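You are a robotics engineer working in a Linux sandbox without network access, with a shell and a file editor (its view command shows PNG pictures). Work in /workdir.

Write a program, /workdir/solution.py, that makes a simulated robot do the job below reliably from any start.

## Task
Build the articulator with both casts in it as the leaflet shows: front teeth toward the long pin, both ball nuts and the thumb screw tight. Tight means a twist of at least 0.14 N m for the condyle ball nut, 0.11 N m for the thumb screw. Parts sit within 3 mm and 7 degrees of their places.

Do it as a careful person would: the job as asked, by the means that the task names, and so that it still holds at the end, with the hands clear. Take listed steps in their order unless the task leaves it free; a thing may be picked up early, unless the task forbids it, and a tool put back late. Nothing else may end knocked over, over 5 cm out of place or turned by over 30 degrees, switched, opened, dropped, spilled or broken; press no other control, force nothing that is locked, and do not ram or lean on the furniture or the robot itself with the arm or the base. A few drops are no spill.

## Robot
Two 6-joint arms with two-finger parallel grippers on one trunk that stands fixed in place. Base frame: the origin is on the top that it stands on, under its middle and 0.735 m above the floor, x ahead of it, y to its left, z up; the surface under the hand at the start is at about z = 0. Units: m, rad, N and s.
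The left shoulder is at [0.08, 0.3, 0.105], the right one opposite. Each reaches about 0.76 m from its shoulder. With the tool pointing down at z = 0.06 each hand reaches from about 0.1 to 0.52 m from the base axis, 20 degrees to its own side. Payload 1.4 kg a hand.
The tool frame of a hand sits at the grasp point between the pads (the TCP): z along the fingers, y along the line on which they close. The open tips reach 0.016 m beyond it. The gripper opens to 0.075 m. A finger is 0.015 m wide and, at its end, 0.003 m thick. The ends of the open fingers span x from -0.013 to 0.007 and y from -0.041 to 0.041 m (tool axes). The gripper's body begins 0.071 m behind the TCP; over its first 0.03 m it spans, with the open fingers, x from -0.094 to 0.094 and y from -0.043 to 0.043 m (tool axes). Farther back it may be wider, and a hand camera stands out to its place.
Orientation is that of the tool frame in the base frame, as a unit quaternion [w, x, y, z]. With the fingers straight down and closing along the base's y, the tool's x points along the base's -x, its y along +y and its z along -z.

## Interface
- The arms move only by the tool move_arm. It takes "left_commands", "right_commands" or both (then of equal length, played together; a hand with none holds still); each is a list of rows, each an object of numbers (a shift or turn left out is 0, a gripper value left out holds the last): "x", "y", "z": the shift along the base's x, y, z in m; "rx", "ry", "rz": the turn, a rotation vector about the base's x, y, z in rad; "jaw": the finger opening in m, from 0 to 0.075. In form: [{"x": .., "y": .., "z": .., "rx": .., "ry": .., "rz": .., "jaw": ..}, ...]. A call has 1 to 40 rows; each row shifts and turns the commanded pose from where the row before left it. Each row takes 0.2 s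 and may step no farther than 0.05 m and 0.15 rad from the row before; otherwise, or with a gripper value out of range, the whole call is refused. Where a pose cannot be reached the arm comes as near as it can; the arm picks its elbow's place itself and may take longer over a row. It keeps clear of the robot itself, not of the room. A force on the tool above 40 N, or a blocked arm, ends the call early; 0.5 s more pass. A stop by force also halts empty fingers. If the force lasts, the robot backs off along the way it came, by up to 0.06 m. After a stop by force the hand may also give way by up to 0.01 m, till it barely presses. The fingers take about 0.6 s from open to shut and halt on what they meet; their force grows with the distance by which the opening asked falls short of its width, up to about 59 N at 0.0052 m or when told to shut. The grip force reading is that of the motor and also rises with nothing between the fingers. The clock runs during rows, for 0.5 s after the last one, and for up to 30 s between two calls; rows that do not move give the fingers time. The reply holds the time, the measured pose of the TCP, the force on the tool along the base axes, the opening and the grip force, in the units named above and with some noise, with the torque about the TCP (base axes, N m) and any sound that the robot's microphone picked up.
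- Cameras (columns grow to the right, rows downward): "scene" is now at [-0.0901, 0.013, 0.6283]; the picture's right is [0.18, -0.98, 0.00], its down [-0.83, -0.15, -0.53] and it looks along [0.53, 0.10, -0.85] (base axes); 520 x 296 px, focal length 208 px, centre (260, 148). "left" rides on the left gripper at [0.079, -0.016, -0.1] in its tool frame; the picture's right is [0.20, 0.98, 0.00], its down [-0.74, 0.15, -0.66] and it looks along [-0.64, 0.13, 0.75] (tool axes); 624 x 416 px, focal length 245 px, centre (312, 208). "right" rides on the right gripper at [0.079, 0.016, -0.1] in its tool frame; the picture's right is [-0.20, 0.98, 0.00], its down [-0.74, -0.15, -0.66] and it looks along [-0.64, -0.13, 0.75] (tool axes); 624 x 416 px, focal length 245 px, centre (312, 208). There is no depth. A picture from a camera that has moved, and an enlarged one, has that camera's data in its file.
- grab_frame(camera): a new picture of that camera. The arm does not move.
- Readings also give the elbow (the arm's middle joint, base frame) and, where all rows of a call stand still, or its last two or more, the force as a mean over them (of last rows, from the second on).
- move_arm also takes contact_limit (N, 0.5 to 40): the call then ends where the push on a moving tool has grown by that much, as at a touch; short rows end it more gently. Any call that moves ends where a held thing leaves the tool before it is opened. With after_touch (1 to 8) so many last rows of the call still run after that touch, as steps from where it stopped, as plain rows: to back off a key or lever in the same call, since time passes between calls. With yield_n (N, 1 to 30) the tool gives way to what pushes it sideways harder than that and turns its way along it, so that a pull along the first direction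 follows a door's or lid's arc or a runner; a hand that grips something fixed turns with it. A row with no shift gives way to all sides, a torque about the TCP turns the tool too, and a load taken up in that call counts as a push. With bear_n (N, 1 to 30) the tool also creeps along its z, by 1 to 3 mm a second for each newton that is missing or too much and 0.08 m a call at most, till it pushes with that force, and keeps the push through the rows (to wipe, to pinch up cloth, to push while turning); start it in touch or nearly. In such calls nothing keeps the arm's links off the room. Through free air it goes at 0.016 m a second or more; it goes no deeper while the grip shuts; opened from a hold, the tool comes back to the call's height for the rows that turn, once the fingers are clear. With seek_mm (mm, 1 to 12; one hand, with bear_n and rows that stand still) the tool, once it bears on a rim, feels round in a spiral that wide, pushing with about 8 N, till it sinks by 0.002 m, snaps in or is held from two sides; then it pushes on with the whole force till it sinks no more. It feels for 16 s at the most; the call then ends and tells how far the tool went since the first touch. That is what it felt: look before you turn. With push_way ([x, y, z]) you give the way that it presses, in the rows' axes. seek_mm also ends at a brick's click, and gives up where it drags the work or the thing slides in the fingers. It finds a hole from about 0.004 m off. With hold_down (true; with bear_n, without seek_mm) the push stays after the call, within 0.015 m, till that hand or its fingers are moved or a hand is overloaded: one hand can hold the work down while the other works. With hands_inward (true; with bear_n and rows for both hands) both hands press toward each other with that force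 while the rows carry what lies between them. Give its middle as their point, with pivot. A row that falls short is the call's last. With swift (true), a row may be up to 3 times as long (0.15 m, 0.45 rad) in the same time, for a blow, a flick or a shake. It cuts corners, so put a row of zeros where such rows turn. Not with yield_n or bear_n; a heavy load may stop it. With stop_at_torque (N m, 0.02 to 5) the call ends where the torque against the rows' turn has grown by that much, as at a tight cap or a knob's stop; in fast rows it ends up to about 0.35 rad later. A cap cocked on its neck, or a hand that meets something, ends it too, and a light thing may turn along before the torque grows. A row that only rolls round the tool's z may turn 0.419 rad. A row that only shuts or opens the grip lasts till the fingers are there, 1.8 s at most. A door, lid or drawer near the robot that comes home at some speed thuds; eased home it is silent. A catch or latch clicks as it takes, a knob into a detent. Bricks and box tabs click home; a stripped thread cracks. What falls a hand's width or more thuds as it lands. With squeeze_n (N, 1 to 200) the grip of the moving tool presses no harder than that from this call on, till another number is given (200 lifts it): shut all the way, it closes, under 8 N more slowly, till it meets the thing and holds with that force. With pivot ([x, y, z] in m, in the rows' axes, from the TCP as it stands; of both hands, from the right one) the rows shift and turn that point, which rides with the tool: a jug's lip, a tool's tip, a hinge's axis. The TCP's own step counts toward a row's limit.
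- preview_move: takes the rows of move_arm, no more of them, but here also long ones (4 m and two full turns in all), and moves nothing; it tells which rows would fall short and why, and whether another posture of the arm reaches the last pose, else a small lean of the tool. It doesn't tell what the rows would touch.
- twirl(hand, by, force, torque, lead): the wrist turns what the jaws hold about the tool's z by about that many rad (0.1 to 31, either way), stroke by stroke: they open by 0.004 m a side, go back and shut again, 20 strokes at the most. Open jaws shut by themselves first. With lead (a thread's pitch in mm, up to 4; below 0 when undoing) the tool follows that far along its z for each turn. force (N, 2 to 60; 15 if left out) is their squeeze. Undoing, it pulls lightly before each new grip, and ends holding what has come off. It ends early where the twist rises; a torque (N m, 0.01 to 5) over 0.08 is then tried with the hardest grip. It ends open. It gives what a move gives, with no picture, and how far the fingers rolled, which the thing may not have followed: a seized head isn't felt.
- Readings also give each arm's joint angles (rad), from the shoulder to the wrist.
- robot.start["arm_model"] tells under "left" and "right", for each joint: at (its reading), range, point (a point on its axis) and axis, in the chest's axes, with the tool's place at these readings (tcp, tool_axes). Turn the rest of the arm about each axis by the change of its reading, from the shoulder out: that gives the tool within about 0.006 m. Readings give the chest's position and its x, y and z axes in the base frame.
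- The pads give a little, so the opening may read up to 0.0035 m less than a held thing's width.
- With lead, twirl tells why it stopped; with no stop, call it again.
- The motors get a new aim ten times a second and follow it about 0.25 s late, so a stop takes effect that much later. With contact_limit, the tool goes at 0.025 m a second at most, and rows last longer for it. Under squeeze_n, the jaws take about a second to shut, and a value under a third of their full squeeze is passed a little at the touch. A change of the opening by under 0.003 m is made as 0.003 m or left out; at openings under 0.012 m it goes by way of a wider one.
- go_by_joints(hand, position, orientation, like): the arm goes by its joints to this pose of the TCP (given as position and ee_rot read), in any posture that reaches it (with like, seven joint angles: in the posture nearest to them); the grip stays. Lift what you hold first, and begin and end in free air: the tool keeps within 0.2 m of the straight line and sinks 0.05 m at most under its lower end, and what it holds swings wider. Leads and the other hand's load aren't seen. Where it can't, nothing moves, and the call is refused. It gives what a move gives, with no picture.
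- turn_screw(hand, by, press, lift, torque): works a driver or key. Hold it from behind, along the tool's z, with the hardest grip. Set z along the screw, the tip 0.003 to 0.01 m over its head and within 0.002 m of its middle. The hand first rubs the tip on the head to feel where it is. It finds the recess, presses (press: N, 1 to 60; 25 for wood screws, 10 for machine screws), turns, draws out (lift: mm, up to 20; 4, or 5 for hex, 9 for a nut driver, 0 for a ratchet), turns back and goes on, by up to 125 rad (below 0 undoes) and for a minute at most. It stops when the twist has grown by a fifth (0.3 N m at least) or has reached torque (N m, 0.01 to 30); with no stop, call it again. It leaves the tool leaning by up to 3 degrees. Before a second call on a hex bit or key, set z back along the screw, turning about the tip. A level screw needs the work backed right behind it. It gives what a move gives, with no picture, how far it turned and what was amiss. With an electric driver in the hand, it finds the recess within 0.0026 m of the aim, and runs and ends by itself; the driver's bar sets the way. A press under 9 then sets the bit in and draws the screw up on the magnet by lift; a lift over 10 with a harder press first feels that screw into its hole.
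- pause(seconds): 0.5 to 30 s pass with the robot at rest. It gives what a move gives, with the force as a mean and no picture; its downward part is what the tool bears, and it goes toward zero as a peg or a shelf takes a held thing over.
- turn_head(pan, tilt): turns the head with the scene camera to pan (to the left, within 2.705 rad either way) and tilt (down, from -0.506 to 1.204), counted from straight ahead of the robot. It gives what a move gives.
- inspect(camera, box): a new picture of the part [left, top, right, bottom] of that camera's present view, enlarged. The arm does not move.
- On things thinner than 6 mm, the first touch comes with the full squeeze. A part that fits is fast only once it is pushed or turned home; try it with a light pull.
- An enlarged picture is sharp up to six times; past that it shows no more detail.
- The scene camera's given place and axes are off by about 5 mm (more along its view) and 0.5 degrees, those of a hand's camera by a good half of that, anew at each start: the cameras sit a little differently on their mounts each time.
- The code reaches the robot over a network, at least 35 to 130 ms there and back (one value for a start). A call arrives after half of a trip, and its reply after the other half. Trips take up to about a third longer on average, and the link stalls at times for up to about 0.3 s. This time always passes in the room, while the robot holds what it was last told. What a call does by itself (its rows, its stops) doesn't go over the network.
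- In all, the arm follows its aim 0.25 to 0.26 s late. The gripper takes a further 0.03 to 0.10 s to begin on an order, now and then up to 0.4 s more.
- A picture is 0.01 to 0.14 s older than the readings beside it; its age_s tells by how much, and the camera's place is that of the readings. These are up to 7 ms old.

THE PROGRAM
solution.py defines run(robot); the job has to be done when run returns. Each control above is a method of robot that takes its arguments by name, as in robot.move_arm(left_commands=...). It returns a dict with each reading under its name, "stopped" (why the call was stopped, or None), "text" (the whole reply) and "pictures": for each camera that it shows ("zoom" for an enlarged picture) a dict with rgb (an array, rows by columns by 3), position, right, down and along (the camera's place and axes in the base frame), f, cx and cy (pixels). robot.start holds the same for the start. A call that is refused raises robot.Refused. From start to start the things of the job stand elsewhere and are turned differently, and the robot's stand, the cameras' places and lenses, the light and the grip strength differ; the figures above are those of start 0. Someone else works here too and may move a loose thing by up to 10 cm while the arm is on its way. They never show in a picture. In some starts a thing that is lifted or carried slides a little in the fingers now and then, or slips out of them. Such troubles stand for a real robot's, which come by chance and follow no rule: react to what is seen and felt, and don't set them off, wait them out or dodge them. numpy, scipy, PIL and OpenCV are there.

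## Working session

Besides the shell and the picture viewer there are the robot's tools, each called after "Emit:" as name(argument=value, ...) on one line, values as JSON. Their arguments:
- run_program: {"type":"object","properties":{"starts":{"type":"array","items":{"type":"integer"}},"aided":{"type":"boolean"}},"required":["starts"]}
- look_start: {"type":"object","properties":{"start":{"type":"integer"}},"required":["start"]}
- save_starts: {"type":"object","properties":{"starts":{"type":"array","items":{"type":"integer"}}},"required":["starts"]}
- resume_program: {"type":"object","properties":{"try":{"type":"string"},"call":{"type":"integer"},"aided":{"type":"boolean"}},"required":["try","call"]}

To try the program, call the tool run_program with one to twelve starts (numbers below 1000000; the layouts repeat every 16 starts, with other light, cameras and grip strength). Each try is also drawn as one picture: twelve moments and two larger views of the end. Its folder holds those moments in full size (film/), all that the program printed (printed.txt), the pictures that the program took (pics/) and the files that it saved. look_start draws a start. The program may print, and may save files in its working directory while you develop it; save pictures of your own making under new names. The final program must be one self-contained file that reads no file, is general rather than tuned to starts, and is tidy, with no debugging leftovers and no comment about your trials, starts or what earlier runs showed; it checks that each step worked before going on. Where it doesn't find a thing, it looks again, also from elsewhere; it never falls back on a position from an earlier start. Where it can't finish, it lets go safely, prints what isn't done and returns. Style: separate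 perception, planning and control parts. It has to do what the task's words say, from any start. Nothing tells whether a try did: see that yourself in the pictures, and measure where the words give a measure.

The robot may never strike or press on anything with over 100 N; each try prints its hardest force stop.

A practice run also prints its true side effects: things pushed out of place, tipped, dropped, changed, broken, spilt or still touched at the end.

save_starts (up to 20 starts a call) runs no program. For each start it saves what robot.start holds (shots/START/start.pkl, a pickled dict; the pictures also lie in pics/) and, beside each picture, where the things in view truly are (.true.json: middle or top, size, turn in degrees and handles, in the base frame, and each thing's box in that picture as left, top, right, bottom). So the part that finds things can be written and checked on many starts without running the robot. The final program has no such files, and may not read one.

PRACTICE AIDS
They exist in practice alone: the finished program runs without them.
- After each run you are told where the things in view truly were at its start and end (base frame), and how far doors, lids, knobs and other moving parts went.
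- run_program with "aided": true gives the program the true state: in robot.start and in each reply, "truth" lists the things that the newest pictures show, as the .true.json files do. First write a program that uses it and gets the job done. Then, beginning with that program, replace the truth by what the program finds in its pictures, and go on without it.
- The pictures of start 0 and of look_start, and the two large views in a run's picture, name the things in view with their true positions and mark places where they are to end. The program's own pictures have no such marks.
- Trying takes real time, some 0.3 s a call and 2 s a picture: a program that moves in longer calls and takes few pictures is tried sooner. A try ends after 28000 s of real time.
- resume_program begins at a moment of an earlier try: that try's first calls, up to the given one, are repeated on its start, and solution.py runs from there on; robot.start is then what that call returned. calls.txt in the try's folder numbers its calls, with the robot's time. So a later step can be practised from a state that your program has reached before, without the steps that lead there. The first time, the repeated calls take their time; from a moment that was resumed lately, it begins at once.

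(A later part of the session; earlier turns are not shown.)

```bash
cd /workdir/dev; cat src/d_tracker.py src/e_hand.py
```

```text
# =============================================================================================
# Perception
# =============================================================================================

class Body:
    """A rigid thing with an uncertain pose in its parent's frame (the robot's base if none).

    The covariance is that of a twist along the body's own axes.
    """

    def __init__(self, name, shape=None, local=None, cov=None, parent=None):
        self.name, self.shape, self.parent = name, shape, parent
        self.local = np.eye(4) if local is None else local
        self.cov = cov

    @property
    def T(self):
        return self.local if self.parent is None else self.parent.T @ self.local

    @property
    def position(self):
        return self.T[:3, 3]

    def lineage(self):
        return [self] + (self.parent.lineage() if self.parent else [])

    def attach(self, parent):
        T = self.T
        self.parent = parent
        self.local = T if parent is None else inverse(parent.T) @ T


class Camera(Body):
    """A body whose axes are a picture's right, down and along.  Its housing hides nothing."""

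    def __init__(self, local, cov, parent, housing=()):
        super().__init__("camera", None, local, cov, parent)
        self.housing = housing


def ramp(x, low, high):
    return np.clip((x - low) / (high - low), 0, 1)


class View:
    """One picture, and the camera that took it."""

    def __init__(self, picture, camera):
        self.camera = camera
        self.f = picture["f"]
        self.centre = np.array([picture["cx"], picture["cy"]]) - 0.5
        self.rgb = np.ascontiguousarray(picture["rgb"][..., :3])
        self.size = np.array(self.rgb.shape[1::-1])
        smooth = cv2.GaussianBlur(self.rgb.astype(np.float32), (0, 0), 0.8)
        red, green, blue = cv2.split(np.log(smooth + 20))
        chroma = [cv2.GaussianBlur(c, (0, 0), 0.8) for c in (red - green, blue - green)]
        self.tones = cv2.merge([0.3 * red + 0.5 * green + 0.2 * blue] + chroma)
        self._maps = {}

    def project(self, points):
        p = apply(inverse(self.camera.T), points)
        return p[..., :2] / np.maximum(p[..., 2:], 1e-4) * self.f + self.centre, p[..., 2]

    def on_level(self, pixels, z):
        """Where the rays through these pixels meet the level plane at height z."""
        T = self.camera.T
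        flat = (np.atleast_2d(pixels) - self.centre) / self.f
        rays = np.c_[flat, np.ones(len(flat))] @ T[:3, :3].T
        return T[:3, 3] + rays * ((z - T[2, 3]) / rays[:, 2])[:, None]

    def inside(self, pixels, border=0.0):
        return ((pixels >= border) & (pixels <= self.size - 1 - border)).all(-1)

    def colour_map(self, colour):
        """How well each pixel fits a colour, from 0 to 1, after taking out the camera's cast."""
        if colour not in self._maps:
            light, warm, cool = cv2.split(self.tones)
            sample = self.tones[::6, ::6].reshape(-1, 3)
            grey = sample[(np.abs(sample[:, 1:]) < 0.2).all(1)]
            usual = np.median(grey if len(grey) > 50 else sample, axis=0)
            warm = warm - np.clip(usual[1], -0.12, 0.1)
            cool = cool - np.clip(usual[2], -0.1, 0.1)
            light = light - usual[0]
            plain = ramp(np.hypot(warm, cool), 0.3, 0.18)
            rule = {
                "none": lambda: 0 * light,
                "blue": lambda: ramp(cool - warm, 0.25, 0.5),
                "gold": lambda: ramp(-cool, 0.15, 0.3) * ramp(warm, 0.4, 0.3),
                "pink": lambda: ramp(warm, 0.15, 0.3) * ramp(cool, -0.12, -0.03),
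                "orange": lambda: ramp(warm, 0.25, 0.4) * ramp(-cool, 0.1, 0.22),
                "green": lambda: ramp(-warm, 0.07, 0.16) * ramp(cool, 0.08, 0.0),
                "hollow": lambda: ramp(cv2.blur(light, (15, 15)) - light, 0.05, 0.3),
                "dark": lambda: ramp(-light, 0.05, 0.4) * plain,
                "white": lambda: ramp(light, 0.2, 0.5) * plain}
            self._maps[colour] = rule[colour]().astype(np.float32)
        return self._maps[colour]

    def edge_map(self, scale):
        """Edge strength times the cosine and sine of twice its direction, on a coarser grid."""
        if scale not in self._maps:
            tones = self.tones
            if scale > 1:
                tones = cv2.GaussianBlur(tones, (0, 0), 0.45 * scale)[::scale, ::scale]
            gx, gy = (cv2.Sobel(tones, cv2.CV_32F, *d) / 8 for d in ((1, 0), (0, 1)))
            xx, yy, xy = (gx * gx).sum(2), (gy * gy).sum(2), (gx * gy).sum(2)
            strength = np.sqrt(xx + yy) + 1e-9
            field = cv2.merge([xx - yy, 2 * xy]) / (strength * (strength + 0.05))[..., None]
            self._maps[scale] = cv2.GaussianBlur(field, (0, 0), 0.8)
        return self._maps[scale]


def hidden(eye, points, bodies, owner=None, solid=None):
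    """Which of the points cannot be seen from the eye, since one of the bodies is in the way."""
    out = np.zeros(len(points), bool)
    way = unit(eye - points)
    ends = points + 1.6 * MM * way
    for body in bodies:
        back = inverse(body.T)
        start, stop, ray = apply(back, eye), apply(back, ends), way @ back[:3, :3].T
        grow = -0.3 * MM if body is owner else 0.6 * MM
        for planes, middle, radius, own in body.shape.blocks:
            along = ray @ (middle - start)
            near = ((middle - start) ** 2).sum() - along ** 2 < (radius + grow) ** 2
            if body is owner:
                near &= solid != own
            near = np.flatnonzero(near & ~out)
            if not len(near):
                continue
            a = planes[:, :3] @ start + planes[:, 3] - grow
            b = stop[near] @ planes[:, :3].T + planes[:, 3] - grow
            with np.errstate(divide="ignore", invalid="ignore"):
                cut = a / (a - b)
            enter = np.where(a > 0, np.where(b > 0, 2.0, cut), 0.0).max(1)
            leave = np.where((a <= 0) & (b > 0), cut, 1.0).min(1)
            out[near[enter < leave]] = True
    return out


class Trace:
    """The edge points of one body that one view should show, and what was found near them."""

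    PIXELS_APART = 3.0
    MOST = 320
    CANDIDATES = 3

    def __init__(self, view, body, screens, border=3.0):
        self.view, self.body = view, body
        shape, T = body.shape, body.T
        eye = view.camera.position
        sight = unit(apply(inverse(T), eye) - shape.points)
        facing1, facing2 = (shape.normal1 * sight).sum(1), (shape.normal2 * sight).sum(1)
        outline = (facing1 > 0) != (facing2 > 0)
        index = np.flatnonzero(outline | (shape.crease & (facing1 > 0.1) & (facing2 > 0.1)))
        points = apply(T, shape.points[index])
        pixels, depth = view.project(points)
        keep = view.inside(pixels, border) & (depth > 0.02)
        index, points, pixels, depth = index[keep], points[keep], pixels[keep], depth[keep]
        tangent = shape.tangent[index] @ T[:3, :3].T
        along = (view.project(points + MM * tangent)[0] - pixels) / MM
        extent = np.linalg.norm(along, axis=1) * shape.length[index]
        apart = max(self.PIXELS_APART, extent.sum() / self.MOST)
        pick = np.flatnonzero(np.diff(np.floor(np.r_[0, np.cumsum(extent)] / apart)) > 0)
        self.in_frame = len(pick)
        screens = [b for b in screens if b not in view.camera.housing] if len(pick) else []
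        pick = pick[~hidden(eye, points[pick], screens, body, shape.solid[index[pick]])]
        self.index, self.pixels, self.depth = index[pick], pixels[pick], depth[pick]
        self.extent = np.maximum(extent[pick], apart)
        self.outline = outline[self.index]
        # The normal in the picture points out of the body, or off the upper of two faces.
        normal = unit(along[pick])[:, ::-1] * [1, -1]
        n1, n2 = shape.normal1[self.index], shape.normal2[self.index]
        down = np.cross(shape.tangent[self.index], n1)
        down *= np.sign((down * n2).sum(1))[:, None]
        outward = np.where(self.outline[:, None], n1 + n2, down) @ T[:3, :3].T
        side = view.project(points[pick] + 0.2 * MM * outward)[0] - self.pixels
        self.normal = normal * np.where((normal * side).sum(1) < 0, -1, 1)[:, None]
        self.per_mm = view.f * MM / np.maximum(self.depth, 1e-3)

    def __len__(self):
        return len(self.index)

    def search(self, reach):
        """Finds the clearest edges within so many pixels across each expected one."""
        reach = int(math.ceil(reach)) + 2
        across = np.arange(-reach, reach + 0.1, 0.5)
        tangent = self.normal[:, ::-1] * [1, -1]
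        grid = self.pixels[:, None] + across[None, :, None] * self.normal[:, None]
        rows = []
        for aside in (-1.6, 0.0, 1.6):
            at = (grid + aside * tangent[:, None]).astype(np.float32)
            rows.append(cv2.remap(self.view.tones, at, None, cv2.INTER_CUBIC,
                                  borderMode=cv2.BORDER_REPLICATE))
        tones = sum(rows) / 3
        linear = np.exp(tones[..., :1] + np.concatenate([0 * tones[..., :1], tones[..., 1:]], 2))
        slope = (linear[:, 4:] - linear[:, :-4]) / 2
        level = cv2.blur(linear, (13, 1))[:, 2:-2]
        change = slope / level
        change[..., 1:] -= change[..., :1]
        strength = np.linalg.norm(change, axis=2)
        sharp = strength * level[..., 0]
        left, mid, right = sharp[:, :-2], sharp[:, 1:-1], sharp[:, 2:]
        peak = np.where((mid > left) & (mid >= right), strength[:, 1:-1], 0)
        # A top face is lit better than the side under it or the hole in it.
        brighter = change[:, 1:-1, 0] > 0
        peak = np.where(brighter & ~self.outline[:, None], 0.3 * peak, peak)
        best = np.argsort(-peak, axis=1)[:, :self.CANDIDATES]
        left, mid, right, peak = (np.take_along_axis(a, best, 1) for a in (left, mid, right, peak))
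        fine = 0.5 * (left - right) / np.minimum(left - 2 * mid + right, -1e-9)
        self.offsets = across[3:-3][best] + 0.5 * np.clip(fine, -1, 1)
        self.clarity = ramp(peak, 0.012, 0.05) * ramp(peak / (peak[:, :1] + 1e-9), 0.08, 0.5)

    def residuals(self, width):
        """Distance in pixels to the likeliest edge found, and the trust in it."""
        pixels = self.view.project(apply(self.body.T, self.body.shape.points[self.index]))[0]
        away = self.offsets - ((pixels - self.pixels) * self.normal).sum(1)[:, None]
        likely = self.clarity * np.exp(-0.5 * (away / np.reshape(width, (-1, 1))) ** 2)
        total = likely.sum(1)
        return (likely * away).sum(1) / (total + 1e-9), total / (total + 0.15)

    def tolerance(self):
        return np.hypot(0.7, 0.3 * self.per_mm)

    def support(self):
        """How well each point lies on an edge of the picture, from 0 to 1."""
        return np.minimum(1.0, self.residuals(self.tolerance())[1] / 0.8)

    def colour_fit(self):
        """Points just inside the outline, and the colours that they should have."""
        colour = self.body.shape.colour[self.index]
        inset = np.clip(1.5 * self.per_mm, 1.5, 6)[:, None] * self.normal
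        inset[colour == COLOURS.index("hollow")] *= -1.5
        return self.pixels - inset, self.pixels + inset, colour

    def hue(self):
        """For each point of a coloured solid, how well the picture shows that colour there."""
        inner, _, colour = self.colour_fit()
        x, y = np.clip(np.round(inner).astype(int), 0, self.view.size - 1).T
        return np.array([self.view.colour_map(COLOURS[c])[row, column]
                         for c, row, column in zip(colour, y, x) if 0 < c < COLOURS.index("dark")])

    def shift_scores(self, reach, scale):
        """How well the whole trace fits at each shift within reach: the scores and the shifts."""
        n = int(math.ceil(reach / scale))
        pick = slice(None, None, max(1, len(self) // 100))
        span = np.arange(-n, n + 1)

        def windows(image, pixels):
            x, y = np.round(pixels / scale).astype(int).T
            rows = np.clip(y[:, None] + span, 0, image.shape[0] - 1)
            columns = np.clip(x[:, None] + span, 0, image.shape[1] - 1)
            return image[rows[:, :, None], columns[:, None, :]]

        nx, ny = self.normal[pick].T
        double = np.c_[nx * nx - ny * ny, 2 * nx * ny].astype(np.float32)
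        score = np.einsum("pijk,pk->ij", windows(self.view.edge_map(scale), self.pixels[pick]), double)
        inner, outer, colour = (a[pick] for a in self.colour_fit())
        score /= len(nx)
        colours = np.unique(colour[colour > 0])
        for c in colours:
            image = self.view.colour_map(COLOURS[c])[::scale, ::scale]
            own = colour == c
            fit = windows(image, inner[own]).sum(0)
            fit -= 0.7 * windows(image, outer[own & self.outline[pick]]).sum(0)
            score += 0.3 * fit / (max(3, own.sum()) * len(colours))
        return score, np.stack(np.meshgrid(span, span), -1) * scale


class Fit:
    """Brings the poses of the free bodies, cameras among them, into accord with some views."""

    def __init__(self, views, targets, screens, free):
        self.views, self.targets, self.screens = views, targets, screens
        self.free = list(dict.fromkeys(free))
        self.prior = [(b.local.copy(), np.linalg.inv(b.cov)) for b in self.free]
        self.cov = np.zeros((6 * len(self.free),) * 2)
        for k, body in enumerate(self.free):
            self.cov[6 * k:6 * k + 6, 6 * k:6 * k + 6] = body.cov
        self.traces = []

    def trace_all(self):
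        traces = [Trace(v, b, self.screens) for v in self.views for b in self.targets]
        self.traces = [t for t in traces if len(t) >= 6]

    def jacobian(self, view, body, points, directions):
        """How far the points go along these directions in the picture, per twist of each body."""
        T = view.camera.T
        p = apply(inverse(T), points)
        depthwise = -(directions * p[:, :2]).sum(1) / p[:, 2]
        pull = (np.c_[directions, depthwise] * (view.f / p[:, 2:])) @ T[:3, :3].T
        J = np.zeros((len(points), len(self.cov)))
        for sign, lineage in ((1, body.lineage()), (-1, view.camera.lineage())):
            for link in lineage:
                if link in self.free:
                    L = link.T
                    force = pull @ L[:3, :3]
                    k = 6 * self.free.index(link)
                    J[:, k:k + 6] += sign * np.c_[force, np.cross(apply(inverse(L), points), force)]
        return J

    def solve(self, equations):
        """One Gauss-Newton step for (jacobian, residual, weight) triples and the priors."""
        H, g = np.zeros_like(self.cov), np.zeros(len(self.cov))
        for k, (body, (local, information)) in enumerate(zip(self.free, self.prior)):
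            H[6 * k:6 * k + 6, 6 * k:6 * k + 6] = information
            g[6 * k:6 * k + 6] = -information @ twist_of(inverse(local) @ body.local)
        for J, residual, weight in equations:
            H += J.T @ (J * weight[:, None])
            g += J.T @ (residual * weight)
        self.cov = np.linalg.inv(H)
        for body, twist in zip(self.free, (self.cov @ g).reshape(-1, 6)):
            body.local = body.local @ step(twist)

    def middle_of(self, trace):
        point = trace.body.shape.points[trace.index].mean(0)
        J = self.jacobian(trace.view, trace.body, apply(trace.body.T, [point, point]), np.eye(2))
        return point, J

    def coarse(self):
        """Slides each body's whole trace over its picture, the clearest first, and follows it."""
        self.trace_all()
        found = []
        for trace in self.traces:
            point, J = self.middle_of(trace)
            doubt = J @ self.cov @ J.T + 4 * np.eye(2)
            reach = min(3.5 * math.sqrt(np.linalg.eigvalsh(doubt)[1]), 130)
            if len(trace) >= 15 and reach > 7:
                scale = 1 if reach <= 12 else 2 if reach <= 30 else 4
                pixel = trace.view.project(apply(trace.body.T, point))[0]
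                found.append((trace, point, pixel, *trace.shift_scores(reach, scale)))
        taken = []
        while found:
            options = []
            for trace, point, pixel, score, shifts in found:
                J = self.middle_of(trace)[1]
                now = trace.view.project(apply(trace.body.T, point))[0] - pixel
                doubt = J @ self.cov @ J.T + (9 + trace.per_mm.mean() ** 2) * np.eye(2)
                away = shifts - now
                odds = np.einsum("ijk,kl,ijl->ij", away, np.linalg.inv(doubt), away)
                merit = score * math.sqrt(min(len(trace), 150)) - 0.12 * odds
                best = np.unravel_index(np.argmax(merit), merit.shape)
                options.append((merit[best], shifts[best]))
            k = int(np.argmax([o[0] for o in options]))
            if options[k][0] < 1.0:
                break
            trace, point, pixel = found.pop(k)[:3]
            taken.append((trace, point, pixel + options[k][1]))
            for _ in range(2):
                self.solve([(self.middle_of(t)[1], goal - t.view.project(apply(t.body.T, p))[0],
                             np.full(2, 1 / (4 + t.per_mm.mean() ** 2))) for t, p, goal in taken])

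    def equations(self, trace, width):
        residual, trust = trace.residuals(np.maximum(width, trace.tolerance()))
        points = apply(trace.body.T, trace.body.shape.points[trace.index])
        # Neighbouring points err alike: a stretch of some millimetres counts as one measurement.
        share = np.minimum(1.0, trace.extent / np.maximum(4 * trace.per_mm, 8))
        variance = 0.3 ** 2 + (0.15 * trace.per_mm) ** 2 + (0.3 * width) ** 2
        weight = trust * share * trace.body.shape.weight[trace.index] / variance
        return self.jacobian(trace.view, trace.body, points, trace.normal), residual, weight

    def fine(self, rounds=((9, (5, 3.5, 2.5)), (5, (2.5, 1.5, 1)), (3, (1, 0, 0)))):
        for reach, widths in rounds:
            self.trace_all()
            for trace in self.traces:
                trace.search(reach)
            for width in widths:
                self.solve([self.equations(t, width) for t in self.traces])
        return self

    def run(self):
        self.coarse()
        self.coarse()
        return self.fine()

    def support(self, body):
        """The share of the body's expected edge points that were found, and their number."""
        values = [t.support() for t in self.traces if t.body is body]
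        values = np.concatenate(values) if values else np.zeros(0)
        return (float(values.mean()) if len(values) else 0.0), len(values)

    def agreement(self, body):
        """The support for a body, lowered where the pictures lack its colour, and the count."""
        share, count = self.support(body)
        hue = np.concatenate([t.hue() for t in self.traces if t.body is body] + [[]])
        return share * (ramp(hue.mean(), -0.3, 0.5) if len(hue) > 4 else 1.0), count

    def cov_of(self, body):
        k = 6 * self.free.index(body)
        return self.cov[k:k + 6, k:k + 6]

    def undo(self):
        for body, (local, _) in zip(self.free, self.prior):
            body.local = local.copy()


def camera_pose(picture):
    u, _, vt = np.linalg.svd(np.c_[picture["right"], picture["down"], picture["along"]])
    return pose(u @ vt, picture["position"])


def tool_pose(reply, side):
    w, x, y, z = reply[side + "_ee_rot"]
    return pose(Rotation.from_quat([x, y, z, w]).as_matrix(), reply[side + "_position"])


class Deviation:
    """Learns, as a Gaussian process, how a hand's true pose differs from the one that is read."""

    USUAL = np.array([0.0, 0.0, 1.8, 1.1, 0.0, 0.0])
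    SMOOTH, SMOOTH_RANGE = spread(2.5, 0.5), 0.8
    DRIFT, DRIFT_RANGE = spread(0.8, 0.25), 0.5
    NOISE = spread(0.15, 0.04)
    MEMORY = 36

    def __init__(self, chain):
        self.chain, self.seen, self.travel = chain, [], 0.0
        self.inverse = self.weights = None

    def describe(self, read):
        """The effects of joint offsets and gains, and of offsets in the base and in the tool."""
        q = self.chain.joints(read)
        J = self.chain.jacobian(q)
        effects = np.c_[J * 1.0 * DEG, J * (q - self.USUAL) * 0.7 * DEG, np.sqrt(spread(4, 1.8)),
                        np.kron(np.eye(2), read[:3, :3]) @ np.sqrt(spread(1.5, 0.8))]
        return effects, q, self.travel

    def kernel(self, these, those):
        (A, qa, ta), (B, qb, tb) = ([np.array(x) for x in zip(*side)] for side in (these, those))
        apart = (((qa[:, None] - qb) * [1, 1, 1, 1, 1, 0.5]) ** 2).sum(2)
        return (np.concatenate(A) @ np.concatenate(B).T
                + np.kron(np.exp(-0.5 * apart / self.SMOOTH_RANGE ** 2), self.SMOOTH)
                + np.kron(np.exp(-np.abs(ta[:, None] - tb) / self.DRIFT_RANGE), self.DRIFT))

    def learn(self, read, true, cov):
        self.seen.append((self.describe(read), difference(read, true), cov + self.NOISE))
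        if len(self.seen) > self.MEMORY:
            q = np.array([s[0][1] for s in self.seen])
            apart = np.linalg.norm(q[:, None] - q, axis=2) + 9 * np.tril(np.ones((len(q),) * 2))
            del self.seen[int(np.argmin(apart[:-4].min(1)))]
        places, errors, noises = zip(*self.seen)
        self.inverse = np.linalg.inv(self.kernel(places, places) + block_diag(*noises))
        self.weights = self.inverse @ np.concatenate(errors)

    def predict(self, read):
        here = [self.describe(read)]
        cov = self.kernel(here, here) + self.NOISE
        if not self.seen:
            return np.zeros(6), cov
        across = self.kernel(here, [s[0] for s in self.seen])
        return across @ self.weights, cov - across @ self.inverse @ across.T


class Hand(Body):
    """A gripper at its true pose, with its fingers, its camera and what it holds."""

    def __init__(self, side, start):
        super().__init__(side)
        self.side = side
        base_axis = start["arm_model"][side]["point"][0]
        self.chain = Chain([base_axis[0], base_axis[1], start["chest position"][2]])
        self.deviation = Deviation(self.chain)
        self.read = tool_pose(start, side)
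        self.stated_mount = inverse(self.read) @ camera_pose(start["pictures"][side])
        self.fingers = [Body(side, shape, parent=self) for side, shape in FINGERS.items()]
        self.wrist = Body("wrist", wrist_shape(self.stated_mount[1, 3] / MM), parent=self)
        self.links = [Body("link", shape) for shape in LINKS]
        self.camera = Camera(self.stated_mount.copy(), spread(3, 0.3), self,
                             [self.wrist] + self.links)
        self.load, self.load_width, self.width = None, 0.0, 0.0
        self.update(start)

    def update(self, reply):
        self.width = reply[self.side + "_grip_width"]
        for finger in self.fingers:
            finger.local = pose(None, [0, finger.name * self.width / 2, 0])
        self.set_reading(tool_pose(reply, self.side))

    def set_reading(self, read):
        q = self.chain.joints(read)
        self.deviation.travel += norm(q - self.chain.joints(self.read)) + 0.002
        self.read = read
        for link, frame in zip(self.links, self.chain.frames(q)):
            link.local = frame
        error, cov = self.deviation.predict(read)
        self.local = moved(read, error)
        self.cov = recast(cov, self.local[:3, :3])

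    def error_near(self, point):
        """The usual difference from the read to the true pose, for work at about this point."""
        heading = math.atan2(*(point - self.chain.foot)[1::-1])
        read = pose(tool_axes(heading, 20 * DEG), point + 30 * MM * UP)
        return self.deviation.predict(read)[0]

    def reading_for(self, T):
        """What will be read when the hand is truly at T."""
        read = moved(T, difference(self.local, self.read))
        for _ in range(2):
            read = moved(T, -self.deviation.predict(read)[0])
        return read
```

```bash
cd /workdir/dev; cat src/f_search.py src/g_scene.py
```

```text
def resting(shift, turn, height=0.2, lean=0.1):
    """The covariance of a thing that stands on a level top."""
    return spread(np.array([shift, shift, height]), np.array([lean, lean, turn]))


def grid(frame, xs, ys, spacing):
    """Points of a level grid between two bounds each way, along the axes of a frame."""
    axes = [np.linspace(a, b, 1 + round((b - a) / spacing)) for a, b in (xs, ys)]
    return apply(frame, [(x, y, 0) for x in axes[0] for y in axes[1]])


def stitched(whole, tiles):
    """One picture from enlarged parts of a whole one, with the exposure of that."""
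    height, width = whole["rgb"].shape[:2]
    zoom = tiles[0]["f"] / whole["f"]
    centres = np.array([[t["cx"], t["cy"]] for t in tiles])
    centre = centres.max(0)
    corners = np.round(centre - centres).astype(int)
    rgb = np.zeros((corners[:, 1].max() + height, corners[:, 0].max() + width, 3), np.uint8)
    for tile, (x, y) in zip(tiles, corners):
        small = cv2.resize(tile["rgb"][..., :3], None, fx=1 / zoom, fy=1 / zoom,
                           interpolation=cv2.INTER_AREA)
        left, top = round(whole["cx"] - tile["cx"] / zoom), round(whole["cy"] - tile["cy"] / zoom)
        same = whole["rgb"][top:top + small.shape[0], left:left + small.shape[1], :3]
        gain = np.median((same + 1.0) / (small + 1.0))
        rgb[y:y + height, x:x + width] = np.minimum(tile["rgb"][..., :3] * gain + 0.5, 255)
    return dict(tiles[0], rgb=rgb, cx=centre[0], cy=centre[1])


class Search:
    """Looks for one body, which may bear riders, all over a region and in several attitudes."""

    SPACING = 45 * MM
    TRIED = 6

    def __init__(self, view, body, colour, others, riders):
        self.view, self.body, self.colour = view, body, colour
        self.others, self.riders = others, riders
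        self.robot = [b for b in others if b.cov is None and b not in view.camera.housing]

    def has_colour(self, point, reach):
        (pixel,), _ = self.view.project([point])
        left, top = np.maximum(pixel - reach, 0).astype(int)
        right, bottom = np.maximum(pixel + reach, 0).astype(int)
        patch = self.view.colour_map(self.colour)[top:bottom, left:right]
        return (patch > 0.6).sum() > (0.2 * reach) ** 2

    def guesses(self, places, attitudes):
        """(score, pose) of the best match near each place, for each attitude."""
        view, body = self.view, self.body
        level = apply(attitudes[0], body.shape.middle)[2]
        for place in places:
            middle = np.r_[place[:2], level]
            (pixel,), (depth,) = view.project([middle])
            per_metre = view.f / max(depth, 0.02)
            reach = 0.6 * self.SPACING * per_metre
            if depth < 0.05 or not view.inside(pixel, -reach):
                continue
            if hidden(view.camera.position, middle[None], self.robot)[0]:
                continue
            if self.colour and not self.has_colour(middle, reach + body.shape.radius * per_metre / 3):
                continue
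            scale = int(np.clip(round(body.shape.radius * per_metre / 16), 2, 5))
            for attitude in attitudes:
                offset = middle - apply(attitude, body.shape.middle)
                body.local = shifted(attitude, offset * [1, 1, 0])
                trace = Trace(view, body, [])
                if len(trace) < 15:
                    continue
                score, shifts = trace.shift_scores(reach, scale)
                for _ in range(2):
                    best = np.unravel_index(np.argmax(score), score.shape)
                    way = view.on_level(pixel + shifts[best], level)[0] - middle
                    yield score[best] * math.sqrt(min(1.0, len(trace) / 30)), shifted(body.local, way)
                    score[np.linalg.norm(shifts - shifts[best], axis=2) < 8 * MM * per_metre] = -1

    def is_taken(self, T):
        middle = apply(T, self.body.shape.middle)
        return any(b.shape.distance(apply(inverse(b.T), [middle])) < 4 * MM for b in self.others)

    def run(self, places, attitudes, cov):
        """The (agreement, pose, covariance) found, best first; the body is left as it was."""
        body, before = self.body, (self.body.local, self.body.cov)
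        tried, found = [], []
        for _, T in sorted(self.guesses(places, attitudes), key=lambda g: -g[0]):
            if len(tried) == self.TRIED:
                break
            if sum(norm((T - other)[:3, 3]) < 6 * MM for other in tried) > 1 or self.is_taken(T):
                continue
            tried.append(T)
            body.local, body.cov = T, recast(cov, T[:3, :3])
            whole = [body] + self.riders
            fit = Fit([self.view], whole, self.others + whole, [body]).run()
            share, count = fit.agreement(body)
            if not self.riders:
                share *= ramp(count / max(1, sum(t.in_frame for t in fit.traces)), 0.1, 0.55)
            astray = np.linalg.norm((places - apply(body.T, body.shape.middle))[:, :2], axis=1).min()
            if count >= 20 and astray < self.SPACING and not self.is_taken(body.T):
                found.append((share, body.local, fit.cov_of(body)))
        body.local, body.cov = before
        return sorted(found, key=lambda f: -f[0])


class Part(Body):
    """One part of the kit.  `pose_known` tells whether the latest clear view showed it there."""

    def __init__(self, kind, side=1):
        super().__init__(kind.name, kind.shape)
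        self.kind = kind
        self.place = kind.place * [1, side, 1]
        self.pose_known = self.tight = False
        self.home = None

    def cloud(self):
        return apply(self.T, self.shape.cloud)

    def doubt(self, cov):
        """Allows for a change of the pose, given along the base's axes."""
        self.cov = self.cov + recast(cov, self.T[:3, :3])

    def loosen(self, shift, turn):
        """Allows for a slide by so many mm and degrees: between the pads, or on what bears it."""
        if isinstance(self.parent, Hand):
            slide = spread(shift * np.array([1, 0.2, 1]), turn * np.array([0.2, 1, 0.2]))
            self.cov = self.cov + carried(slide, self.local)
        elif self.kind is BASE:
            self.doubt(resting(shift, turn, 0.01, 0.01))
        else:
            self.doubt(resting(shift, turn, 0.4 * shift, 0.4 * turn))


class Scene:
    """Where the parts and the hands are, as the cameras tell."""

    FOUND, CONFIRMED, MISSED = 0.78, 0.62, 0.42
    WORK_AREA = ((0.1, 0.6), (-0.42, 0.68))
    BOARD_AREA = ((-0.125, 0.155), (-0.385, 0.385))
    WIDER_AREA = ((-0.215, 0.155), (-0.475, 0.475))

    def __init__(self, robot, hands):
        self.robot, self.hands = robot, hands
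        self.board = Body("board", BOARD)
        self.leaflet = Body("leaflet", LEAFLET, parent=self.board)
        self.holder = Part(HOLDER)
        self.base = Part(BASE)
        self.parts = [Part(kind, side) for kind, side in (
            (PILLAR, -1), (PILLAR, 1), (BAR, 1), (NUT, -1), (NUT, 1), (TABLE, 1), (LOWER_PLATE, 1),
            (LOWER_CAST, 1), (WAX, 1), (UPPER_CAST, 1), (UPPER_PLATE, 1), (UPPER_ARM, 1), (PIN, 1),
            (SCREW, 1))]
        self.head = Camera(np.eye(4), spread(5, 0.5), Body("head"))
        self.whole = None

    def named(self, name):
        return next(p for p in [self.base] + self.parts if p.name == name)

    def things(self):
        return [p for p in [self.base, self.holder] + self.parts
                if p.pose_known and (self.base.pose_known or p.parent is not self.base)]

    def other(self, hand):
        return next(h for h in self.hands if h is not hand)

    def robot_parts(self):
        return [b for hand in self.hands for b in hand.fingers + [hand.wrist] + hand.links]

    def seat(self, part):
        """Where a part is to sit: upright on the one under it, as that has been seen.

        The upper arm has to come over the balls as well, which stand on the base.
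        """
        T, base = upright(self.named(part.kind.on).T) @ pose(None, part.place), upright(self.base.T)
        if part.kind is UPPER_ARM:
            return pose(base[:3, :3], np.r_[(T + base)[:2, 3] / 2, T[2, 3]])
        return T

    def height(self, part):
        return part.position[2] - self.seat(part)[2, 3]

    def is_seated(self, part):
        """Whether the part was last seen in its place; one that isn't tight yet, on its thread."""
        if not part.pose_known or part.parent is not self.base:
            return False
        miss = difference(self.seat(part), part.T)
        top = 2.2 * MM + (0.0 if part.tight else part.kind.thread - 0.5 * MM * bool(part.kind.thread))
        return (norm(miss[:2]) < 2.7 * MM and -2.5 * MM < miss[2] < top
                and norm(miss[3:6 if part.kind.turns else 5]) < 5.5 * DEG)

    def close_up(self, name, view, points, most=5.0):
        """An enlarged view of that part of a camera's picture which holds the points."""
        pixels = np.clip(view.project(points)[0], 0, view.size)
        zoom = np.clip((view.size / (np.ptp(pixels, axis=0) + 16)).min(), 1.5, most)
        half = view.size / zoom / 2
        middle = np.clip((pixels.min(0) + pixels.max(0)) / 2, half, view.size - half)
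        box = np.r_[middle - half, middle + half].round().astype(int).tolist()
        return View(self.robot.inspect(camera=name, box=box)["pictures"]["zoom"], view.camera)

    # ---- finding things

    def overview(self, points, zoom=4):
        """A view by the scene camera of the region round the points, stitched from enlargements."""
        whole = self.robot.grab_frame(camera="scene")["pictures"]["scene"]
        self.head.parent.local = camera_pose(whole)
        self.whole = View(whole, self.head)
        size = self.whole.size
        pixels = np.clip(self.whole.project(points)[0], 0, size)
        tile = size // zoom
        count = np.maximum(1, np.ceil(np.ptp(pixels, axis=0) / tile).astype(int))
        middle = (pixels.min(0) + pixels.max(0)) / 2
        corner = np.clip(middle - count * tile / 2, 0, size - count * tile).astype(int)
        boxes = [np.r_[corner + tile * [i, j], corner + tile * [i + 1, j + 1]].tolist()
                 for i in range(count[0]) for j in range(count[1])]
        tiles = [self.robot.inspect(camera="scene", box=box)["pictures"]["zoom"] for box in boxes]
        return View(stitched(whole, tiles), self.head)

    def search(self, view, part, places, attitudes, cov):
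        """Looks for a part at these places; a hand's camera checks likely matches from close up."""
        others = [p for p in self.things() if p is not part] + self.robot_parts()
        riders = [p for p in self.parts if p.parent is part]
        found = Search(view, part, part.kind.colour, others, riders).run(places, attitudes, cov)
        before, checked = (part.local, part.cov), []
        for share, part.local, part.cov in found[:3]:
            if view.camera is not self.head and share > self.MISSED:
                if any(norm(part.position - p) < 3 * MM for p in checked):
                    continue
                checked.append(part.position)
                close = self.close_up(view.camera.parent.side, view, part.cloud(), 3.5)
                part.doubt(resting(1, 2))
                fit = Fit([close], [part], others + riders + [part], [part]).run()
                share = fit.agreement(part)[0]
            if share >= self.FOUND * part.kind.clarity:
                part.doubt(resting(1, 0.5))
                part.pose_known = True
                return True
        part.local, part.cov = before
        return False

    def find_board(self, view):
        """Finds the base, the board that it stands on, and how the scene camera truly sits."""
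        base, board = self.base, self.board
        places = grid(np.eye(4), *self.WORK_AREA, Search.SPACING)
        for first, last in ((-21, 22), (25, 339)):
            attitudes = [pose(rot_z(a * DEG), BOARD_TOP * UP) for a in range(first, last, 7)]
            if self.search(view, base, places, attitudes, resting(4, 4, 5, 0.5)):
                break
        else:
            return False
        base.local = pose(rot_z(yaw_of(base.T)), np.r_[base.position[:2], BOARD_TOP])
        base.cov = resting(5, 2, 0.05, 0.01)
        Fit([view], [base], [base], [base, self.head]).run()
        board.local, board.cov = base.local.copy(), resting(8, 2, 0.05, 0.01)
        fit = Fit([view], [base, board], [base] + self.robot_parts(), [base, board, self.head]).run()
        self.head.cov = spread(0.7, 0.08)
        base.cov, board.cov = resting(0.5, 0.2), resting(0.3, 0.05, 0.05, 0.01)
        return fit.support(board)[0] > 0.5

    def find_kit(self, view):
        """Looks all over the board for the missing parts, as they are laid out for the work."""
        places = grid(self.board.T, *self.BOARD_AREA, Search.SPACING)
        standing = [p for p in self.parts if p.kind not in (PIN, SCREW)]
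        for part in sorted([self.holder] + standing, key=lambda p: p.kind.colour is None):
            if not part.pose_known:
                attitude = pose(rot_z(yaw_of(self.board.T)), (BOARD_TOP + part.kind.raised) * UP)
                self.search(view, part, places, [attitude], resting(3, 4))
        if self.holder.pose_known:
            sockets = apply(self.holder.T, [[0, 25 * MM, 0], [0, -25 * MM, 0]])
            for part in self.parts:
                if part not in standing and not part.pose_known:
                    self.try_sockets(view, part, sockets)

    def try_sockets(self, view, part, sockets):
        """Tries a part that waits in the holder in each of its holes."""
        others = self.things() + self.robot_parts()
        before, tries = (part.local, part.cov), []
        for socket in sockets:
            part.local = pose(self.board.T[:3, :3], socket + part.kind.raised * UP)
            part.cov = resting(1.5, 0.1, 0.4, 1.5)
            fit = Fit([view], [part], others + [part], [part]).run()
            share, count = fit.agreement(part)
            tries.append((share * (count >= 20), part.local, fit.cov_of(part)))
        share, local, cov = max(tries, key=lambda t: t[0])
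        part.pose_known = share >= self.CONFIRMED
        part.local, part.cov = (local, cov + resting(1, 0.1, 0.2, 0.7)) if part.pose_known else before

    def find_stray(self, view, part, about):
        """Looks round a point for a part that was moved or has fallen, however it is turned."""
        places = grid(self.board.T, *self.WIDER_AREA, Search.SPACING)
        places = places[np.linalg.norm((places - about)[:, :2], axis=1) < 0.15]
        span = 2 * math.pi / part.kind.turns if part.kind.turns else 1e-3
        headings = yaw_of(self.board.T) + np.arange(0, span, min(15 * DEG, 11 * MM / part.shape.radius))
        level = (BOARD_TOP + part.kind.raised / 2) * UP
        cov = resting(4, 6, *((0.05, 0.01) if part is self.base else (3, 2)))
        return self.search(view, part, places, [pose(rot_z(a), level) for a in headings], cov)

    # ---- keeping track

    def calibrate(self, hand, picture):
        """Finds how a hand's camera sits on its mount, from a picture of its own fingers."""
        fit = Fit([View(picture, hand.camera)], hand.fingers, hand.fingers, [hand.camera]).run()
        if min(fit.support(f)[0] for f in hand.fingers) < self.CONFIRMED:
            fit.undo()

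    def anchoring(self, fit, hand):
        """How well the standing things agree with the pictures, if need be without one of them."""
        share, count = np.array([fit.support(t) for t in self.things() + [self.board]
                                 if t is not hand.load]).T
        count[-1] *= 0.3
        without = (share @ count - share * count) / (count.sum() - count + 60)
        return max(share @ count / (count.sum() + 25), without.max())

    def locate(self, hand, view):
        """Fits the hand and all in its view; where that fails, again from other first guesses."""
        things, best = self.things(), (-1.0, None, None)
        values, ways = np.linalg.eigh(hand.cov[3:, 3:])
        guesses = [np.zeros(3)] + [side * 1.3 * math.sqrt(v) * w for v, w in zip(values, ways.T)
                                   for side in (1, -1) if v > (0.7 * DEG) ** 2]
        for guess in guesses:
            fit = Fit([view], things + [self.board], things + self.robot_parts(),
                      [hand, self.board, self.head] + things)
            hand.local = hand.local @ pose(rot(guess))
            score = self.anchoring(fit.run(), hand)
            best = max(best, (score, fit, [b.local for b in fit.free]), key=lambda b: b[0])
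            fit.undo()
            if score > 0.68:
                break
        _, fit, poses = best
        for body, local in zip(fit.free, poses):
            body.local = local
        return fit

    def catch_up(self, view, part, to_beat):
        """Follows a part that has slid, tipped or been nudged farther than was allowed for."""
        local, cov = part.local, part.cov
        best = (to_beat, local, cov)
        part.loosen(6, 10)
        held = isinstance(part.parent, Hand)
        axes = [[0, 1, 0]] if held else [UP] if part is self.base else np.eye(3)
        about = np.zeros(3) if held else apply(local, part.shape.middle)
        angles = (8, -8, 18, -18, 32, -32) if held else (10, -10)
        for turn in [np.zeros(3)] + [np.multiply(axis, a * DEG) for a in angles for axis in axes]:
            part.local = turned(local, turn, about)
            fit = Fit([view], [part], self.things() + self.robot_parts(), [part, view.camera.parent])
            share, count = fit.run().support(part)
            if share > best[0] and count >= 30:
                best = (share, part.local, 4 * fit.cov_of(part) + cov)
            fit.undo()
            if best[0] > 0.88:
                break
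        _, part.local, part.cov = best

    def look(self, hand, part=None, detail=None, overhead=False):
        """Brings the hand and all that its camera shows up to date.

        Of the part, or of the points that `detail` gives, an enlarged picture is taken too, and
        with `overhead` one more by the scene camera, which sees them from another side.
        """
        picture = self.robot.grab_frame(camera=hand.side)["pictures"][hand.side]
        hand.set_reading(camera_pose(picture) @ inverse(hand.stated_mount))
        view = View(picture, hand.camera)
        fit = self.locate(hand, view)
        for thing in (t for t in (self.base, part) if t in self.things()):
            share, count = fit.support(thing)
            if count >= 30 and share < self.FOUND * thing.kind.clarity:
                fit.undo()
                self.catch_up(view, thing, max(share + 0.08, self.CONFIRMED))
                fit = self.locate(hand, view)
        if part is not None:
            points = (detail or part.cloud)()
            fit.views.append(self.close_up(hand.side, view, points, 4.0))
            if overhead:
                fit.views.append(self.close_up("scene", self.whole, points, 6.0))
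            fit.fine()
        self.take_in(fit, hand)
        return fit

    def take_in(self, fit, hand):
        """Keeps what a fit has shown clearly and takes back the rest; notes what is gone."""
        fit.trusted = self.anchoring(fit, hand) > 0.5
        fit.verdicts = {thing: fit.support(thing) for thing in self.things()}
        for body, (before, _) in zip(fit.free, fit.prior):
            share, count = fit.verdicts.get(body, (1.0, math.inf))
            if not ((fit.trusted or body is hand.load) and share > self.MISSED and count >= 12):
                body.local = before
                if fit.trusted and count >= 25 and body.parent is None:
                    body.pose_known = body is self.base and count < 150
            elif body is hand:
                body.cov = fit.cov_of(body)
            elif body in fit.verdicts:
                body.cov = fit.cov_of(body)
                body.doubt(resting(0.15, 0.08, 0.03, 0.02))
        if fit.trusted:
            hand.deviation.learn(hand.read, hand.T, recast(hand.cov, hand.T[:3, :3].T))

    def confirms(self, fit, part):
        return fit.trusted and fit.verdicts.get(part, (0, 0))[0] >= self.CONFIRMED * part.kind.clarity

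    def take_up(self, hand, part, grip):
        """The closing fingers have centred the part between them and squared it to their pads."""
        if part.home is None:
            part.home = upright(part.T)
        T = inverse(hand.T) @ part.T
        pinch = apply(T, [grip.x, 0, grip.z + grip.depth])
        ways = [T[:3, :3] @ rot_z(a)[:, 1] for a in grip.headings]
        square = np.cross(max(ways, key=lambda w: w[1]), [0, 1, 0])
        part.parent, hand.load, hand.load_width = hand, part, hand.width
        part.local = shifted(turned(T, square, pinch), [0, -pinch[1], 0])
        part.cov = carried(spread([0.7, 0.5, 0.7], [0.7, 1.0, 0.7]), part.local)

    def put_down(self, hand, part):
        """A part that is let go on the articulator moves with its base from then on."""
        hand.load = None
        part.attach(self.base)
        if part.kind.turns != 1:
            turn = yaw_of(part.local) - wrap(yaw_of(part.local), math.pi if part.kind.turns else 1e-9)
            part.local = part.local @ pose(rot_z(-turn))
        part.cov = spread(1.0, 1.0)

    def lose(self, part):
        for hand in self.hands:
            if hand.load is part:
                hand.load = None
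        part.attach(None)
        part.pose_known = False
```

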